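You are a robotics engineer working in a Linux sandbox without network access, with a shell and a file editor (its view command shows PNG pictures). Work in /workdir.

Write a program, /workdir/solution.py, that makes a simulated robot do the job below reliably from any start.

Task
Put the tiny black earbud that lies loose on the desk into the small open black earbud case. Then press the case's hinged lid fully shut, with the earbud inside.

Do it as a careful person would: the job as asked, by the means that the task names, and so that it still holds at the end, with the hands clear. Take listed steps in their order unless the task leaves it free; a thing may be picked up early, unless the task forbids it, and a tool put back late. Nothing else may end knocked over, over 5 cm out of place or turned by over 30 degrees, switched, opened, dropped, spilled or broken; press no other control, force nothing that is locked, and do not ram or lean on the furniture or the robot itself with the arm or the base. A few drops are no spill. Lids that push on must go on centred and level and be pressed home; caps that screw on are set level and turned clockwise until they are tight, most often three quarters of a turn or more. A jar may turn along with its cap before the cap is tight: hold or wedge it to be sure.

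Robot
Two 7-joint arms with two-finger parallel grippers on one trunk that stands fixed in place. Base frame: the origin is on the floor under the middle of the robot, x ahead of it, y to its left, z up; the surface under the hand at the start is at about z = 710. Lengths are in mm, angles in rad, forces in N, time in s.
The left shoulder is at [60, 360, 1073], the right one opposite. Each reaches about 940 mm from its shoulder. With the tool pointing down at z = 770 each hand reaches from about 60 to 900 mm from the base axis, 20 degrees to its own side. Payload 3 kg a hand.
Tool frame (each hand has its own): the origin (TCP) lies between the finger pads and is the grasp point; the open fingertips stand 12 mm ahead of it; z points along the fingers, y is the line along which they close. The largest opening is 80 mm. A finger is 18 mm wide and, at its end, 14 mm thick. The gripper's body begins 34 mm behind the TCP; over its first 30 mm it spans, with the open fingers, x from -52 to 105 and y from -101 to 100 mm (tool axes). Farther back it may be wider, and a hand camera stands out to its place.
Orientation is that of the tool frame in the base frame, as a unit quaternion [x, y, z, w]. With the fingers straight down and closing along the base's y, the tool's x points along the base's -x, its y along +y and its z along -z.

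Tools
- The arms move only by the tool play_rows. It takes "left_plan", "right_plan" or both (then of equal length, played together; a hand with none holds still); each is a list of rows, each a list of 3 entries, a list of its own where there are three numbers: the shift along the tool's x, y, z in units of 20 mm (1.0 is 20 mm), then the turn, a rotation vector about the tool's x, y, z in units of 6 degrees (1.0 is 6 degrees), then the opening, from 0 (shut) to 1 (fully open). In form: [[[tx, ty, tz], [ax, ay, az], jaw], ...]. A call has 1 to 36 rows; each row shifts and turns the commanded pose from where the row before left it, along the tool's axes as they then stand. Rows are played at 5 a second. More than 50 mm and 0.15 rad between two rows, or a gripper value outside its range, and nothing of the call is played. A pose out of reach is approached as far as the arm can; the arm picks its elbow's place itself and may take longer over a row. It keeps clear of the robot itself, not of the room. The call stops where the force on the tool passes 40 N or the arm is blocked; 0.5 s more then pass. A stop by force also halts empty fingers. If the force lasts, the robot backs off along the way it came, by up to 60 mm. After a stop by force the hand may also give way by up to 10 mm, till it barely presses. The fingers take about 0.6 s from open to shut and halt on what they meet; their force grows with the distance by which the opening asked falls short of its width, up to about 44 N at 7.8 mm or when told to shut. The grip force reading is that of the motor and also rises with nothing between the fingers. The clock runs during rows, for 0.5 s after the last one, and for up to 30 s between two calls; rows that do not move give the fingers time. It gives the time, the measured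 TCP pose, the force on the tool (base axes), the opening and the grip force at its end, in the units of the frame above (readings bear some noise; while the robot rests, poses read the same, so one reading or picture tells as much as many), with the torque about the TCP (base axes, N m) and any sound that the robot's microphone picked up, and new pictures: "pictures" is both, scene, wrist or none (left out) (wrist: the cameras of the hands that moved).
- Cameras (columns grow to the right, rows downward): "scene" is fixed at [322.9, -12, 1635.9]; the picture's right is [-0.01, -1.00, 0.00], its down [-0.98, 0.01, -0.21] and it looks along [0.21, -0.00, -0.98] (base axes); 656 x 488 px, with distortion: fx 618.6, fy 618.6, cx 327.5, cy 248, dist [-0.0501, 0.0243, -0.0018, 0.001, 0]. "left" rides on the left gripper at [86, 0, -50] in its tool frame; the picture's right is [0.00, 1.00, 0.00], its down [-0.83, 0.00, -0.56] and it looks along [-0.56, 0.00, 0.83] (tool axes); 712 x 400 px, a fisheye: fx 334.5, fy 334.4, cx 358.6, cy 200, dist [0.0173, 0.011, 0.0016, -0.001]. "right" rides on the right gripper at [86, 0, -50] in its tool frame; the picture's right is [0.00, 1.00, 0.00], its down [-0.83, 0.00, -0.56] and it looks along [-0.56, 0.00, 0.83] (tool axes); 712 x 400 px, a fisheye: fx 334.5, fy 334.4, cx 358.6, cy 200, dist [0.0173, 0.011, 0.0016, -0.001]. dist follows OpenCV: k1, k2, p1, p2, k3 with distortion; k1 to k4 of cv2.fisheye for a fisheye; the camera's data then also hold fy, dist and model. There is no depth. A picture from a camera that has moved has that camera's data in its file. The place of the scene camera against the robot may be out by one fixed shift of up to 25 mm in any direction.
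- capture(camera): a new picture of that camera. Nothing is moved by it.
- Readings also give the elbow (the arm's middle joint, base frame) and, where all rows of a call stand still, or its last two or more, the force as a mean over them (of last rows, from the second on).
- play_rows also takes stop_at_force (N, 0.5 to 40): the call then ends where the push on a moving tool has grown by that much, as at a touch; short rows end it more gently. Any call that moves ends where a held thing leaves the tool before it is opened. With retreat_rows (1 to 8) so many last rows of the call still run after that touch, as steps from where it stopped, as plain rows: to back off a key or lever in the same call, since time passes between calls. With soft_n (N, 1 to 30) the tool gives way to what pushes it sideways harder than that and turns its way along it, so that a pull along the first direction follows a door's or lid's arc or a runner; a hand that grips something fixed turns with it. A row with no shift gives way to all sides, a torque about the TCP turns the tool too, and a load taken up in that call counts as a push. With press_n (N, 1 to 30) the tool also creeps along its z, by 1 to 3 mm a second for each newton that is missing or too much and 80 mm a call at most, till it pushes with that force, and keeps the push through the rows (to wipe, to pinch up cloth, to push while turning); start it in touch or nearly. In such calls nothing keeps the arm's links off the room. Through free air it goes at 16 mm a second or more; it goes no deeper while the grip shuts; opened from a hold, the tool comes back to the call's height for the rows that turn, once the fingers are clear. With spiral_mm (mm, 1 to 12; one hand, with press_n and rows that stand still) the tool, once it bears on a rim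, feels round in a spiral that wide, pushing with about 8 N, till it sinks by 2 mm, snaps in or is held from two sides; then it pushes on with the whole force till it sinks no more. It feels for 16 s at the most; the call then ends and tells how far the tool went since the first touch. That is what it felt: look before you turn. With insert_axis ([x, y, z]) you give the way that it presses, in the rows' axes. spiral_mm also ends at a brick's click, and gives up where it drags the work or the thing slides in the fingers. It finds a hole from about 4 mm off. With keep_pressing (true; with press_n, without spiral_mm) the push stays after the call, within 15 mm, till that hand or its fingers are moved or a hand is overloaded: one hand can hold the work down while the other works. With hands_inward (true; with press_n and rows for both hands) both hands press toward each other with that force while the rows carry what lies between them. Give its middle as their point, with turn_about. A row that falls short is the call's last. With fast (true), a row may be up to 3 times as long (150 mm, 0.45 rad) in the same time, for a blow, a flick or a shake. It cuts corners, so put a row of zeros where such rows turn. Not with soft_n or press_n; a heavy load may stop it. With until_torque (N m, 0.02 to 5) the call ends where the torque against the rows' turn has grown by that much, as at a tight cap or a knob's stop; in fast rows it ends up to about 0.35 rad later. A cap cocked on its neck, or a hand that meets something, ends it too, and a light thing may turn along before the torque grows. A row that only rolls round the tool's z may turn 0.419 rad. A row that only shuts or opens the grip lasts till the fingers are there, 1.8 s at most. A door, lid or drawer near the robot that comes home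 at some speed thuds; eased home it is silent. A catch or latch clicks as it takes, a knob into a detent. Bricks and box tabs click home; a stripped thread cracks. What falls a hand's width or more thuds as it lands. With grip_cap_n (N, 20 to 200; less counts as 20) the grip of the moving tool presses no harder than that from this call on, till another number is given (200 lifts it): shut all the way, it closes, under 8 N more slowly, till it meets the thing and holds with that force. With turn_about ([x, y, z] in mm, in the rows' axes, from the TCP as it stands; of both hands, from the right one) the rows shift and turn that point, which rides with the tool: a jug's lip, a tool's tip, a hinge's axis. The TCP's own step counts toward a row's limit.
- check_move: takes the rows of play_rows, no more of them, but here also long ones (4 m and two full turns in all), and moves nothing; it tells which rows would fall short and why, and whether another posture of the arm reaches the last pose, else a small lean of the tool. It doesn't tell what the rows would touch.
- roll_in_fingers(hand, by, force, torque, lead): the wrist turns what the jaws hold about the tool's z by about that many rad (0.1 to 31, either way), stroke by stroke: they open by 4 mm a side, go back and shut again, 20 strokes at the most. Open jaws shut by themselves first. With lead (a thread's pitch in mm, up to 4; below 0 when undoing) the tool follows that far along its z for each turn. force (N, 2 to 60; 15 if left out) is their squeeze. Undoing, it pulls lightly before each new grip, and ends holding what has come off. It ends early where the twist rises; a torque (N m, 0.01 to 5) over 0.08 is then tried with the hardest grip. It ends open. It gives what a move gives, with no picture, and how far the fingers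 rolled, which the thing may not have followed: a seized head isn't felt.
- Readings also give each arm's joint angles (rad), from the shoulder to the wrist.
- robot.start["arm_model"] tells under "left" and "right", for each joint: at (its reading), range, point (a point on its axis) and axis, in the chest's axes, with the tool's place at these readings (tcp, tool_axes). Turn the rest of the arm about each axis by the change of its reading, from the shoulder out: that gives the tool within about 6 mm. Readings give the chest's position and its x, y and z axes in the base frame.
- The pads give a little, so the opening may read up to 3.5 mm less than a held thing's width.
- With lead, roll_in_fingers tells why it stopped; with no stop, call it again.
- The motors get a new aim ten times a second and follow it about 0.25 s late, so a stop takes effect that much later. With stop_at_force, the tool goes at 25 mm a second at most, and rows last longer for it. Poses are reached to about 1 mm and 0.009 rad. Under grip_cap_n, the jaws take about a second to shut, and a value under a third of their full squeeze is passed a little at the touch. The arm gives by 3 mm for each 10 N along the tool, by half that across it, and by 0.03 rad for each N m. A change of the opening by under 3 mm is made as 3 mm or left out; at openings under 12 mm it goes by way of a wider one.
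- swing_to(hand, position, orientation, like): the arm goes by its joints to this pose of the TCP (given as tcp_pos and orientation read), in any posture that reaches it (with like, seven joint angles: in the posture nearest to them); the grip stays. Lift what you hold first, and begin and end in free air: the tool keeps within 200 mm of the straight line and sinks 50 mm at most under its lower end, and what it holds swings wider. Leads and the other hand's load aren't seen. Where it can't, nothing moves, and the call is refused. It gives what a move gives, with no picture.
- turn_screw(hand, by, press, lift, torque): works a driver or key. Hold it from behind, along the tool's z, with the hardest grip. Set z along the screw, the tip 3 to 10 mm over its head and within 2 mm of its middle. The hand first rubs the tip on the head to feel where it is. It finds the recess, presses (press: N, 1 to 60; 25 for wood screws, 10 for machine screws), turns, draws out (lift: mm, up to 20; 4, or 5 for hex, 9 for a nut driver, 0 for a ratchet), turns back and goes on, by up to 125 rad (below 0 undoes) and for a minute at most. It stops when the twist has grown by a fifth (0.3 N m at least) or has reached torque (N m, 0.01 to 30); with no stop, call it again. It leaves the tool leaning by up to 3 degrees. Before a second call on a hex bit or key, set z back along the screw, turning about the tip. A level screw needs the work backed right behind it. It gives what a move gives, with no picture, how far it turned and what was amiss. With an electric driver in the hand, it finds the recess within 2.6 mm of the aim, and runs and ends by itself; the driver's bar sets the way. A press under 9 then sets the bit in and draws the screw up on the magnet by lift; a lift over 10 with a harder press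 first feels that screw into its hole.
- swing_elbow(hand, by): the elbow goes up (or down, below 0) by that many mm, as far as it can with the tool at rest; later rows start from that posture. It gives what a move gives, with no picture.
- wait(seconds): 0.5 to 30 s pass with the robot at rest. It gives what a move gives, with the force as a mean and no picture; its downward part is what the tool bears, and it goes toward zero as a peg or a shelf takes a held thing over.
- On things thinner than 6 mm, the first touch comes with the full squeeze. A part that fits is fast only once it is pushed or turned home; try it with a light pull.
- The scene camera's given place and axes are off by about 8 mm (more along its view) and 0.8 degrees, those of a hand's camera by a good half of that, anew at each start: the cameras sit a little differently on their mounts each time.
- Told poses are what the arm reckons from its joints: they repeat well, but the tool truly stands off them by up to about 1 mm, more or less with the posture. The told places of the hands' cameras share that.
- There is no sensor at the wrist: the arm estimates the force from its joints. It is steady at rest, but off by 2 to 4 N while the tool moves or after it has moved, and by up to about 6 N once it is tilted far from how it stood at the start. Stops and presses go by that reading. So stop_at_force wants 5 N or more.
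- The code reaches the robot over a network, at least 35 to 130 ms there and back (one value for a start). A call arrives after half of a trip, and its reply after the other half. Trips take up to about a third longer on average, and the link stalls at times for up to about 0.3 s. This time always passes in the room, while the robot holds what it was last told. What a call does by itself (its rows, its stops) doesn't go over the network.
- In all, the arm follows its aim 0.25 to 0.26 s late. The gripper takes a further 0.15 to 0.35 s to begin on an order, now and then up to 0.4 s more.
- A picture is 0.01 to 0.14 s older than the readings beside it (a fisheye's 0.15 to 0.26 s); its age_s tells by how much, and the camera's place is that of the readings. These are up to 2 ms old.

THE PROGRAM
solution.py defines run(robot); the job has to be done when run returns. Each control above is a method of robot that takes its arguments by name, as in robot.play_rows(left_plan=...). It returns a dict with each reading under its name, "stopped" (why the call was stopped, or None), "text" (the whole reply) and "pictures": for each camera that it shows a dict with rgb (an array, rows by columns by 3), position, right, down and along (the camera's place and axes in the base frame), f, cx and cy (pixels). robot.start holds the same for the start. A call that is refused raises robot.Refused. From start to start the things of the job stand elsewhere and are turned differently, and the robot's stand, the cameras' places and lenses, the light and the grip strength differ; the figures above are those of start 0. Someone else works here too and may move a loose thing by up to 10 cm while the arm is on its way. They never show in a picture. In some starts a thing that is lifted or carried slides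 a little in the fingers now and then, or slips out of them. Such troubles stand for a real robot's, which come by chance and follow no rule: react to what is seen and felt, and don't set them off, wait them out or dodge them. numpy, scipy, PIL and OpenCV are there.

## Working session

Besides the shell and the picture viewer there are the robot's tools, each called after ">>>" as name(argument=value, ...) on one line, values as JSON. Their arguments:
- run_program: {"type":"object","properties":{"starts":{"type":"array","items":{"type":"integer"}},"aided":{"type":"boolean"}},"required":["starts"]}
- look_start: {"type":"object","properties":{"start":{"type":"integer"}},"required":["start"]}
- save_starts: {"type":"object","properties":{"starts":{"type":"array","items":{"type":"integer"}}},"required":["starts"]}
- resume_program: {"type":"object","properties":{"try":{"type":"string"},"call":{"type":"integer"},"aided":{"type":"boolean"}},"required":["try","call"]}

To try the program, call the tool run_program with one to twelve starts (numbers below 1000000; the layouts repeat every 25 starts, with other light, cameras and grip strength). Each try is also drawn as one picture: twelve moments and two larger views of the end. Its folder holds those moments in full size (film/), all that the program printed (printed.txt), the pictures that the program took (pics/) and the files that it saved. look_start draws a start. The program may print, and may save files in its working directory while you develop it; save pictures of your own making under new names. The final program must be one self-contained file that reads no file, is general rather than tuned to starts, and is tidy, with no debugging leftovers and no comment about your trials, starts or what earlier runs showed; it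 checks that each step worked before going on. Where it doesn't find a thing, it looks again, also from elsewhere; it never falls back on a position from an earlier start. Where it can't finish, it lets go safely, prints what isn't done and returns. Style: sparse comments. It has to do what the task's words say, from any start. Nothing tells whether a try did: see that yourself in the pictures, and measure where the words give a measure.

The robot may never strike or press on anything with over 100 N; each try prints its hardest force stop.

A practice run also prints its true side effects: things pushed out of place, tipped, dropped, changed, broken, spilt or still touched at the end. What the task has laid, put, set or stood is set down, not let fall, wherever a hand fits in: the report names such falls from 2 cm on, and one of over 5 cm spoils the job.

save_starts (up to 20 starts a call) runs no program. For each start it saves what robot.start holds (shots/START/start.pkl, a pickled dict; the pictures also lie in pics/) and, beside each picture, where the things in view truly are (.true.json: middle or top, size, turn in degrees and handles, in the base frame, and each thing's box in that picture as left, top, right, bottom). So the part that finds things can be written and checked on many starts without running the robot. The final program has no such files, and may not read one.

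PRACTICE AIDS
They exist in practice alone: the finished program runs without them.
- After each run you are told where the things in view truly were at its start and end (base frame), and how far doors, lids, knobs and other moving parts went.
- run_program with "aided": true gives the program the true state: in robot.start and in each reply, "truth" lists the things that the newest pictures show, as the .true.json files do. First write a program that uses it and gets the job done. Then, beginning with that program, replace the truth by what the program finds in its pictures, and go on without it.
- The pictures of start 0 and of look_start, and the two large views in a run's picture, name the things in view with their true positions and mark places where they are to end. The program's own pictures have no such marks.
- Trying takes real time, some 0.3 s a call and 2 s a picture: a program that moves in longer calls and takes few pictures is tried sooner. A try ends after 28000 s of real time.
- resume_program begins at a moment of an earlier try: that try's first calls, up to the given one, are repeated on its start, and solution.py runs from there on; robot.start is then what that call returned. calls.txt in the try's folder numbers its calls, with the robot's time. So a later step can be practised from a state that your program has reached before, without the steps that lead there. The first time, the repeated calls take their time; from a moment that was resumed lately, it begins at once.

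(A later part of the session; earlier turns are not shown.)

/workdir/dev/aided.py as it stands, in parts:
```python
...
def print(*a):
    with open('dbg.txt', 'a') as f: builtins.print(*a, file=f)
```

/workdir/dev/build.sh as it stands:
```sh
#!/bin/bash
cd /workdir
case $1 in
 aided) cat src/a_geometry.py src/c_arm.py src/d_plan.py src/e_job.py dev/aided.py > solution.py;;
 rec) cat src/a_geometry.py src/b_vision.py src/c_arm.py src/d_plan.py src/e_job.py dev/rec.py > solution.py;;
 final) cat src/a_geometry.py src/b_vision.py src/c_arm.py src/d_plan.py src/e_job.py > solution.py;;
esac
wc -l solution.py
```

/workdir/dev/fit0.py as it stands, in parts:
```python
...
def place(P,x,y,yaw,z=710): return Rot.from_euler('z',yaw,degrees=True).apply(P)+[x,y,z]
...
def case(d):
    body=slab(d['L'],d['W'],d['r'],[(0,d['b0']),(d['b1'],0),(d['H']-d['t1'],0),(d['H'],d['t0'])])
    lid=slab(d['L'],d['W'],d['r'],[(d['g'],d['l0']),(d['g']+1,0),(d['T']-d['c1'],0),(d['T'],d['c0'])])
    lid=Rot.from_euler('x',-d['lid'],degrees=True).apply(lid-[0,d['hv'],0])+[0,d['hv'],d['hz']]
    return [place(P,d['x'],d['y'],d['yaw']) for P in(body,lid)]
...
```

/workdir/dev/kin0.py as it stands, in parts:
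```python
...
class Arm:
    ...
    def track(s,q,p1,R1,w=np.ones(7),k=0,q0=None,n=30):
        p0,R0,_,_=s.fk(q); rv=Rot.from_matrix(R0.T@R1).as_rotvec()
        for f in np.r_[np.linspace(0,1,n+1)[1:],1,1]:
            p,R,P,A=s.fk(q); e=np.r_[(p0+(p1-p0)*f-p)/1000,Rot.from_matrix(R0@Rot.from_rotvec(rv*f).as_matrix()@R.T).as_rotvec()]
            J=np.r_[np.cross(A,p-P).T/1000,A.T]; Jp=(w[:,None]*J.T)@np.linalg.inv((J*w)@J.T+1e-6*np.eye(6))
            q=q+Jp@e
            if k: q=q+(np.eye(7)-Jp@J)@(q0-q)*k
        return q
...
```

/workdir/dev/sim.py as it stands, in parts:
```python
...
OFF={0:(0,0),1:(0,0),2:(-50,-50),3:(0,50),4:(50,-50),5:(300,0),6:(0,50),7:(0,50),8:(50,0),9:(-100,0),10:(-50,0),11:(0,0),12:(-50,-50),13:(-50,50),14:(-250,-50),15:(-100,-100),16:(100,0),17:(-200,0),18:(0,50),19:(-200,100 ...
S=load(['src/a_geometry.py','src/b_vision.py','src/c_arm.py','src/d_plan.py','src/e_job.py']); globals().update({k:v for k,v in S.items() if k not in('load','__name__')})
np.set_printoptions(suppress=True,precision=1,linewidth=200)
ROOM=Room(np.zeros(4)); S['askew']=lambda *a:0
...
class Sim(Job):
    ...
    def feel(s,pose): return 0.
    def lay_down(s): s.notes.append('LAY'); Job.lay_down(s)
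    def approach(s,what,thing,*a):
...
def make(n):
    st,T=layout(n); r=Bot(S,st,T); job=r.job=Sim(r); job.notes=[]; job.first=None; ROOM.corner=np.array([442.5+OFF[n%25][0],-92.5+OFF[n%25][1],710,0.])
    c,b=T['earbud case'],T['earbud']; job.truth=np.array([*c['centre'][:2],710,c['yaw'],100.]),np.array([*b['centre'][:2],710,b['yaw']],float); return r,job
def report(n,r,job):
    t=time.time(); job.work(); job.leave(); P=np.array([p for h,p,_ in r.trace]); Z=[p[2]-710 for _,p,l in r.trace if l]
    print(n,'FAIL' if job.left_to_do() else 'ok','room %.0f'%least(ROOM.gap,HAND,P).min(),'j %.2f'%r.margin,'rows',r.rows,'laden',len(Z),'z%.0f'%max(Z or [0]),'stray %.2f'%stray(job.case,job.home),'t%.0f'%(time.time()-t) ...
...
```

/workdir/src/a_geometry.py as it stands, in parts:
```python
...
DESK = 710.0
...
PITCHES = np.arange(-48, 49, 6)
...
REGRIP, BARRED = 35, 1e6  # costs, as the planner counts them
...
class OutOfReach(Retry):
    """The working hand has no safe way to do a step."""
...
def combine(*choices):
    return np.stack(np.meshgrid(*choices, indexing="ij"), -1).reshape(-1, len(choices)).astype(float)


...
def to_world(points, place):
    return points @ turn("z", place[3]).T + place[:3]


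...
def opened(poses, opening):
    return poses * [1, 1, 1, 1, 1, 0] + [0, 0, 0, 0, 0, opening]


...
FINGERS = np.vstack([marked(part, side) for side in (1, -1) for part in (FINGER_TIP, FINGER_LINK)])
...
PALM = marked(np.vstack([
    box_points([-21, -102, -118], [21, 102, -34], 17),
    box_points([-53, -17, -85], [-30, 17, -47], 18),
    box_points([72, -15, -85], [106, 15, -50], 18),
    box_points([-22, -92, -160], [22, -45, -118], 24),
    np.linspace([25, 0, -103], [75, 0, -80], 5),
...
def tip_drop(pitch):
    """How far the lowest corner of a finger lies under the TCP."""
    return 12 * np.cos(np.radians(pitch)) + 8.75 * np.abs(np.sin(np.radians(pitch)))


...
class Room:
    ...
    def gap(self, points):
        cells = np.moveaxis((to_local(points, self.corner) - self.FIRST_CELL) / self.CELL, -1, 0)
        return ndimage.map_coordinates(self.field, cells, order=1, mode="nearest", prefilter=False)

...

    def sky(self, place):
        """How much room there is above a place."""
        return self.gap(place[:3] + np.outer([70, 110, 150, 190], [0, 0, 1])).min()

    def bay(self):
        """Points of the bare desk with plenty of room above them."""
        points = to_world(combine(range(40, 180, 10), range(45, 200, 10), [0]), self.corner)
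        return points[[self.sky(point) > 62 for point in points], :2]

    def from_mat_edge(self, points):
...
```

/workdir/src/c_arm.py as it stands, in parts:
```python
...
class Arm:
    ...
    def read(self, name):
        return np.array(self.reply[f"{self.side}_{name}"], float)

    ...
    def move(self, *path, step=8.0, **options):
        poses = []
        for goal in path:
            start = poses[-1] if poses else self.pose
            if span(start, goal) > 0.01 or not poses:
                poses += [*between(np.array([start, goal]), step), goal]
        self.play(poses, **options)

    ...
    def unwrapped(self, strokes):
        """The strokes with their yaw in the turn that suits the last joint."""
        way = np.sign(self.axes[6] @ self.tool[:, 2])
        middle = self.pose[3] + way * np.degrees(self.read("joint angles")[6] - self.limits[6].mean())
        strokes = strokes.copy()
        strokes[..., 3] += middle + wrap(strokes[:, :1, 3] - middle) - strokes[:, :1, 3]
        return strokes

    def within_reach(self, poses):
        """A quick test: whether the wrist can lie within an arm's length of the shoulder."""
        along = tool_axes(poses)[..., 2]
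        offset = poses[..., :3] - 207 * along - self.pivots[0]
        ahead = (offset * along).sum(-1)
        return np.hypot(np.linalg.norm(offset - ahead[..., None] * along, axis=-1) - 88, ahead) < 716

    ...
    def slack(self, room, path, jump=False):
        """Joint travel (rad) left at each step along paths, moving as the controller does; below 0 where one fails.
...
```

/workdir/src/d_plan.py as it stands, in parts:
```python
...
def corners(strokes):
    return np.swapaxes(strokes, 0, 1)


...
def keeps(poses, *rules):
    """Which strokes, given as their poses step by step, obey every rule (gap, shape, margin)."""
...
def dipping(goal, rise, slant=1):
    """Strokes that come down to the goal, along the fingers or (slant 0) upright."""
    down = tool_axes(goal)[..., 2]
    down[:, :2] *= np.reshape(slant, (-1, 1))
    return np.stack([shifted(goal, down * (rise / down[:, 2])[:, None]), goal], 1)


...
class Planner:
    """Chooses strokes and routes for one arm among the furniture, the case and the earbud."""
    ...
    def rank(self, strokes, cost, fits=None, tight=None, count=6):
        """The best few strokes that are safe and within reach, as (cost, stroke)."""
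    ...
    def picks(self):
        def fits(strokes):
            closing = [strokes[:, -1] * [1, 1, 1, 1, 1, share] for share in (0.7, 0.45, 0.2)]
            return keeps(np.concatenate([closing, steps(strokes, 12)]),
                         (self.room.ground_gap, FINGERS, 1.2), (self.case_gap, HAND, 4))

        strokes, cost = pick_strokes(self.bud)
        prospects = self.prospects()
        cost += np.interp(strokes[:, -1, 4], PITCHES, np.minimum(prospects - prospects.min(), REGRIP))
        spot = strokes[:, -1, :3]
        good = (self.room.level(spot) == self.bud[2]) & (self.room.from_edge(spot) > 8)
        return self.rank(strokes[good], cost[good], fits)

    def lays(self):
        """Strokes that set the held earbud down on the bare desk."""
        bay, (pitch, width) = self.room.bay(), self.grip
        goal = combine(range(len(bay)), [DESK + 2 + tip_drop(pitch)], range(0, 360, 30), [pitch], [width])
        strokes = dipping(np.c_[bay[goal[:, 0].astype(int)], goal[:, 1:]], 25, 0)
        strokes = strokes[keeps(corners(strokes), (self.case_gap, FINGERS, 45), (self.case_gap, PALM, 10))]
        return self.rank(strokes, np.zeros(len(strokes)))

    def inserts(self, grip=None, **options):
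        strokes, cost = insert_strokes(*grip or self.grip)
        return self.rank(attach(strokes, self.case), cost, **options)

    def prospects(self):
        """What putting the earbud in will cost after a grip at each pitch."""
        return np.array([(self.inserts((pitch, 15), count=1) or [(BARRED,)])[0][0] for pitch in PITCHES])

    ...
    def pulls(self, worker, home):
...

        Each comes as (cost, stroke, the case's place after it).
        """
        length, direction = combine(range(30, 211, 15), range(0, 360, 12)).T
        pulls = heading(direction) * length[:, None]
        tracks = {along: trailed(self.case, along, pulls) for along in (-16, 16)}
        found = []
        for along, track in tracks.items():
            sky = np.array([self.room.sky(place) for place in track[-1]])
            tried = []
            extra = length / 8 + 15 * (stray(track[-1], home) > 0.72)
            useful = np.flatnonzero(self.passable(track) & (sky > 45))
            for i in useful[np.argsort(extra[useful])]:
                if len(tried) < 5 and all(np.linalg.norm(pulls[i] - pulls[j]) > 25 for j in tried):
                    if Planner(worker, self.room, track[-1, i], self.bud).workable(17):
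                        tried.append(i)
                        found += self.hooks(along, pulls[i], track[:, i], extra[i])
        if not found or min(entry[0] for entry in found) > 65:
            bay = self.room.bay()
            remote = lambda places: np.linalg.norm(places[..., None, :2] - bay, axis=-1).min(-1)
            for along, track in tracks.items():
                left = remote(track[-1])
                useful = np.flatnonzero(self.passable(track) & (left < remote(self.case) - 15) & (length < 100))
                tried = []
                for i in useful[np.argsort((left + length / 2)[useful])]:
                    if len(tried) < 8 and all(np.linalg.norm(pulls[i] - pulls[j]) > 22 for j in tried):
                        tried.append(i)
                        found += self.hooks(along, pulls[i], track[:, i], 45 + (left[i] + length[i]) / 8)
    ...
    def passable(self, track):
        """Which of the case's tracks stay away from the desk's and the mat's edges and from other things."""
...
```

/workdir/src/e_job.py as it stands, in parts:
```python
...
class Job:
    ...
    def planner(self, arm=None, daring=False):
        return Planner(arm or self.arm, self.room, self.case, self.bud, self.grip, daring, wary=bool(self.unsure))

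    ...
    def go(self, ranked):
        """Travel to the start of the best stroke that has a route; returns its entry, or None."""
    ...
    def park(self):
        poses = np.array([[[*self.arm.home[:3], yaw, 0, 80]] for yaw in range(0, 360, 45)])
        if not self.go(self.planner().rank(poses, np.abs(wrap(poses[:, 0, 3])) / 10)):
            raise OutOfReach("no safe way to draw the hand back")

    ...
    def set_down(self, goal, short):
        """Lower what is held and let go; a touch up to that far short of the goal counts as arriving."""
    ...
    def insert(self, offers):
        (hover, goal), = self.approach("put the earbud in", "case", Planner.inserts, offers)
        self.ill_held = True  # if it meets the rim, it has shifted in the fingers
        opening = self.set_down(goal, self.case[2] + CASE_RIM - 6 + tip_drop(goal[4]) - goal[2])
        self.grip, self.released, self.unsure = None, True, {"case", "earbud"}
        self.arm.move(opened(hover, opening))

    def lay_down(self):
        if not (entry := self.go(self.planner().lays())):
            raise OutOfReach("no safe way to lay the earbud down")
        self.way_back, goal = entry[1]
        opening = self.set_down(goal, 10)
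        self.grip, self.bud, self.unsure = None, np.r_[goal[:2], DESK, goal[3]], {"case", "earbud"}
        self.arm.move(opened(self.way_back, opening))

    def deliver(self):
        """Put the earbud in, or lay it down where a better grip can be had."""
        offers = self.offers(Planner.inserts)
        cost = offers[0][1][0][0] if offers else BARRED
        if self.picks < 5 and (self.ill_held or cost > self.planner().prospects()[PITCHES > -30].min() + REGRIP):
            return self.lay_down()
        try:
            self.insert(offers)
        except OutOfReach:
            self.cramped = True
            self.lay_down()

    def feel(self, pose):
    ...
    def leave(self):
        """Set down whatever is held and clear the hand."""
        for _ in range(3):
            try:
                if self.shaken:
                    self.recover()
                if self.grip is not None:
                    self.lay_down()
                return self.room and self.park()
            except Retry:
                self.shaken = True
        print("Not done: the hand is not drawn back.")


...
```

```bash
cd /workdir/dev; export OMP_NUM_THREADS=1; cat > z2.py <<'E'
from sim import *
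r,job=make(17)
_ld=Job.lay_down
def ld(s):
    p=s.planner(); L=p.lays(); print('pose',s.arm.pose,'grip',s.grip,'lays',[(round(c),st[-1]) for c,st in L], 'bay',len(s.room.bay()))
    print('prospects',p.prospects(), 'inserts',[(round(c),st[-1]) for c,st in p.inserts()])
    return _ld(s)
Job.lay_down=ld
_rt=Planner.route
def rt(s,stroke,count):
    x=_rt(s,stroke,count); print('  route',count,x and round(x[0])); return x
Planner.route=rt
report(17,r,job)
E
python z2.py
```

```text
  route 0 316
  route 0 282
  route 0 None
  route 2500 678
pose [280.4 112.1 751.3 228.   42.   15. ] grip (np.float64(42.0), 15) lays [] bay 69
prospects [1000000.  1000000.      175.2     116.4      52.3      48.4      40.       36.8      38.4      54.8      79.1      79.9      64.2      88.8      98.1      97.8     111.6] inserts [(98, array([404.3, -45.7, 760.8, 204. ,  42. ,  15. ])), (105, array([399.9, -36.5, 760.8, 204. ,  42. ,  15. ])), (113, array([400.4, -46.7, 760.8, 194. ,  42. ,  15. ])), (117, array([395.6, -27.3, 760.8, 204. ,  42. ,  15. ])), (148, array([401.5, -46.4, 756.4, 194. ,  36. ,  15. ])), (159, array([401.3, -46.5, 761.4, 194. ,  48. ,  15. ]))]
Trying again: no safe way to lay the earbud down.
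  route 0 None
  route 2500 370
  route 0 925
  route 2500 861
  route 25000 655
  route 0 232
  route 0 None
  route 2500 251
  route 0 67
  route 0 79
  route 0 75
  route 0 603
17 ok room 13 j 0.24 rows 307 laden 49 z109 stray 0.00 t22 grip[p42 r13 o64 d13] LAY put[p42 r21 fall31 tilt0] shut[p0 r33] shut[p0 r39]
```

```bash
cd /workdir/dev; export OMP_NUM_THREADS=1; cat > z2.py <<'E'
from sim import *
r,job=make(17)
def ld(s):
    self=s.planner()
    bay, (pitch, width) = self.room.bay(), self.grip
    print(bay.min(0),bay.max(0),self.case)
    goal = combine(range(len(bay)), [DESK + 2 + tip_drop(pitch)], range(0, 360, 30), [pitch], [width])
    strokes = dipping(np.c_[bay[goal[:, 0].astype(int)], goal[:, 1:]], 25, 0); print(len(strokes))
    strokes = strokes[keeps(corners(strokes), (self.case_gap, FINGERS, 45), (self.case_gap, PALM, 10))]; print(len(strokes))
    strokes=self.arm.unwrapped(strokes)
    strokes=strokes[self.arm.within_reach(strokes).all(1)]; print(len(strokes))
    strokes=strokes[keeps(corners(strokes),(self.room.gap, self.shape, 7))]; print(len(strokes))
    strokes=strokes[keeps(corners(strokes),(self.room.ground_gap, PALM, 6))]; print(len(strokes))
    print(np.unique(strokes[:,0,3]),self.arm.slack(self.room,corners(strokes),jump=True).min(0))
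    raise SystemExit
Job.lay_down=ld
report(17,r,job)
E
python z2.py
```

```text
[282.5 -47.5] [412.5  12.5] [398. -37. 710. 104. 100.]
828
0
0
0
0
[] []
numpy/_core/fromnumeric.py:3860: RuntimeWarning: Mean of empty slice.
  return _methods._mean(a, axis=axis, dtype=dtype,
numpy/_core/_methods.py:144: RuntimeWarning: invalid value encountered in scalar divide
  ret = ret.dtype.type(ret / rcount)
```

```bash
cd /workdir; export OMP_NUM_THREADS=1; python - <<'E'
import re
def sub(f,a,b):
    s=open(f).read(); assert s.count(a)==1,(f,a,s.count(a)); open(f,'w').write(s.replace(a,b))
sub('src/a_geometry.py','''    def bay(self):
        """Points of the bare desk with plenty of room above them."""
        points = to_world(combine(range(40, 180, 10), range(45, 200, 10), [0]), self.corner)
        return points[[self.sky(point) > 62 for point in points], :2]
''','''    def bay(self, sky=62):
        """Points of the bare desk with that much room above them."""
        points = to_world(combine(range(40, 260, 10), range(45, 300, 10), [0]), self.corner)
        return points[self.sky(points) > sky]
''')
sub('src/a_geometry.py','''    def sky(self, place):
        """How much room there is above a place."""
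        return self.gap(place[:3] + np.outer([70, 110, 150, 190], [0, 0, 1])).min()
''','''    def sky(self, places):
        """How much room there is above the places."""
        return self.gap(places[:, None, :3] + np.outer([70, 110, 150, 190], [0, 0, 1])).min(1)
''')
sub('src/d_plan.py','''        bay, (pitch, width) = self.room.bay(), self.grip
        goal = combine(range(len(bay)), [DESK + 2 + tip_drop(pitch)], range(0, 360, 30), [pitch], [width])
        strokes = dipping(np.c_[bay[goal[:, 0].astype(int)], goal[:, 1:]], 25, 0)
        strokes = strokes[keeps(corners(strokes), (self.case_gap, FINGERS, 45), (self.case_gap, PALM, 10))]
        return self.rank(strokes, np.zeros(len(strokes)))
''','''        bay, (pitch, width) = self.room.bay(sky=35), self.grip
        crowding = np.maximum(70 - self.room.sky(bay), 0) + np.maximum(110 - np.linalg.norm(bay - self.case[:3], axis=1), 0)
        spot, yaw = combine(range(len(bay)), range(0, 360, 30)).T.astype(int)
        goal = np.c_[bay[spot] + [0, 0, 2 + tip_drop(pitch)], yaw, np.tile([pitch, width], (len(yaw), 1))]
        strokes = dipping(goal, 25, 0)
        clear = keeps(corners(strokes), (self.case_gap, FINGERS, 25), (self.case_gap, PALM, 10))
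        return self.rank(strokes[clear], crowding[spot[clear]] / 2)
''')
sub('src/d_plan.py','''            sky = np.array([self.room.sky(place) for place in track[-1]])
            tried = []
''','''            tried = []
''')
sub('src/d_plan.py','''self.passable(track) & (sky > 45))''','''self.passable(track) & (self.room.sky(track[-1]) > 45))''')
sub('src/d_plan.py','''places[..., None, :2] - bay,''','''places[..., None, :3] - bay,''')
sub('src/e_job.py','''    def lay_down(self):
        if not (entry := self.go(self.planner().lays())):
            raise OutOfReach("no safe way to lay the earbud down")
        self.way_back, goal = entry[1]
        opening = self.set_down(goal, 10)
        self.grip, self.bud, self.unsure = None, np.r_[goal[:2], DESK, goal[3]], {"case", "earbud"}
        self.arm.move(opened(self.way_back, opening))
''','''    def lay_down(self):
        """Set the earbud back on the desk; returns whether there was a way to."""
        if entry := self.go(self.planner().lays()):
            self.way_back, goal = entry[1]
            opening = self.set_down(goal, 10)
            self.grip, self.bud, self.unsure = None, np.r_[goal[:2], DESK, goal[3]], {"case", "earbud"}
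            self.arm.move(opened(self.way_back, opening))
        return bool(entry)
''')
sub('src/e_job.py','''        if self.picks < 5 and (self.ill_held or cost > self.planner().prospects()[PITCHES > -30].min() + REGRIP):
            return self.lay_down()
        try:
            self.insert(offers)
        except OutOfReach:
            self.cramped = True
            self.lay_down()
''','''        poor = self.ill_held or cost > self.planner().prospects()[PITCHES > -30].min() + REGRIP
        if poor and self.picks < 5 and self.lay_down():
            return
        try:
            self.insert(offers)
        except OutOfReach:
            self.cramped = True
            if not self.lay_down():
                raise
''')
sub('src/e_job.py','''                if self.grip is not None:
                    self.lay_down()
                return self.room and self.park()
            except Retry:
                self.shaken = True
''','''                if self.grip is None or self.lay_down():
                    return self.room and self.park()
            except Retry:
                self.shaken = True
''')
E
cd dev; cat > z3.py <<'E'
from sim import *
ROOM.corner=np.array([442.5,-92.5,710,0.])
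for sky in (62,35):
    b=ROOM.bay(sky); print(len(b),b.min(0),b.max(0))
    g={}
    for x,y,_ in b: g.setdefault(y,[]).append(x)
    for y in sorted(g): print(y,min(g[y]),max(g[y]),len(g[y]),end=' | ')
    print()
E
python z3.py; (python sim.py 17 5 &  python sim.py 19 14; wait)
```

```text
159 [482.5 -47.5 710. ] [692.5 172.5 710. ]
-47.5 482.5 672.5 20 | -37.5 482.5 662.5 19 | -27.5 482.5 662.5 19 | -17.5 482.5 652.5 18 | -7.5 482.5 652.5 12 | 2.5 482.5 652.5 8 | 12.5 612.5 652.5 5 | 22.5 622.5 652.5 4 | 32.5 622.5 652.5 4 | 42.5 632.5 662.5 4 | 52.5 632.5 662.5 4 | 62.5 642.5 672.5 4 | 72.5 642.5 682.5 5 | 82.5 652.5 692.5 5 | 92.5 652.5 692.5 5 | 102.5 662.5 692.5 4 | 112.5 662.5 692.5 4 | 122.5 662.5 692.5 4 | 132.5 672.5 692.5 3 | 142.5 672.5 692.5 3 | 152.5 682.5 692.5 2 | 162.5 682.5 692.5 2 | 172.5 692.5 692.5 1 | 
312 [482.5 -47.5 710. ] [692.5 202.5 710. ]
-47.5 482.5 692.5 22 | -37.5 482.5 692.5 22 | -27.5 482.5 692.5 22 | -17.5 482.5 682.5 21 | -7.5 482.5 682.5 21 | 2.5 482.5 682.5 21 | 12.5 482.5 682.5 21 | 22.5 482.5 682.5 15 | 32.5 482.5 682.5 12 | 42.5 482.5 692.5 11 | 52.5 482.5 692.5 11 | 62.5 612.5 692.5 9 | 72.5 612.5 692.5 9 | 82.5 622.5 692.5 8 | 92.5 482.5 692.5 9 | 102.5 482.5 692.5 8 | 112.5 482.5 692.5 8 | 122.5 482.5 692.5 9 | 132.5 482.5 692.5 8 | 142.5 482.5 692.5 9 | 152.5 482.5 692.5 8 | 162.5 482.5 692.5 8 | 172.5 482.5 692.5 9 | 182.5 502.5 692.5 7 | 192.5 672.5 692.5 3 | 202.5 692.5 692.5 1 | 
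19 ok room 11 j 0.34 rows 342 laden 59 z137 stray 0.00 t22 grip[p-12 r24 o64 d28] put[p-12 r11 fall18 tilt0] shut[p0 r20] shut[p0 r27]
14 ok room 9 j 0.10 rows 327 laden 58 z149 stray 0.00 t12 grip[p0 r33 o46 d25] put[p0 r10 fall18 tilt0] shut[p-6 r20] shut[p0 r23]Traceback (most recent call last):
  File "/workdir/dev/sim.py", line 50, in <module>
    for n in map(int,sys.argv[1:]): report(n,*make(n))
                                    ~~~~~~^^^^^^^^^^^^
  File "/workdir/dev/sim.py", line 47, in report
    t=time.time(); job.work(); job.leave(); P=np.array([p for h,p,_ in r.trace]); Z=[p[2]-710 for _,p,l in r.trace if l]
                   ~~~~~~~~^^
  File "sol", line 1440, in work
  File "sol", line 1351, in deliver
  File "sol", line 1328, in insert
  File "/workdir/dev/sim.py", line 41, in approach
    s.notes.append('%s%s[p%.0f r%.0f%s]'%(name,'L'*(s.arm.side=='left'),g[4],room,' fall%.0f tilt%.0f'%(placed(held_bud(s.grip[0]),g)[:,2].min()-s.case[2]-CASE_FLOOR,g[4]-s.grip[0]) if what=='put the earbud in' else ' o%.0f d%.0f'%(g[5],wrap(g[3]-s.bud[3],90)) if name=='grip' else ' %.0fmm'%np.linalg.norm(r[0][2,:2]-g[:2]) if name=='draw' else ''))
                                                                                                                        ~~~~~~^^^
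TypeError: 'NoneType' object is not subscriptable
```

```bash
cd /workdir; export OMP_NUM_THREADS=1; sed -i 's/combine(range(40, 260, 10), range(45, 300, 10), \[0\])/combine(range(40, 180, 10), range(45, 200, 10), [0])/' src/a_geometry.py
cd dev; sed -i "s/s.notes.append('LAY'); Job.lay_down(s)/s.notes.append('LAY'); return Job.lay_down(s)/" sim.py; (python sim.py 17 21 &  python sim.py 5 20; wait)
```

```text
17 ok room 13 j 0.24 rows 355 laden 67 z48 stray 0.00 t18 grip[p42 r13 o64 d13] LAY grip[p0 r26 o46 d-18] put[p0 r24 fall18 tilt0] shut[p0 r33] shut[p0 r39]
5 ok room 8 j 0.28 rows 448 laden 36 z81 stray 0.00 t22 gripL[p-30 r8 o80 d-3] putL[p-36 r21 fall26 tilt-6] shut[p-30 r25] shut[p-36 r29]
20 ok room 13 j 0.30 rows 325 laden 29 z47 stray 0.81 t17 draw[p24 r23 30mm] grip[p36 r71 o64 d9] put[p36 r13 fall18 tilt0] shut[p48 r22] shut[p30 r24]
21 ok room 8 j 0.35 rows 439 laden 55 z139 stray 0.63 t56 draw[p6 r20 45mm] grip[p18 r39 o46 d4] put[p18 r9 fall14 tilt0] shut[p6 r25] shut[p18 r22] put[p0 r8]
```

```bash
cd /workdir; dev/build.sh rec
```

```text
1522 solution.py
```

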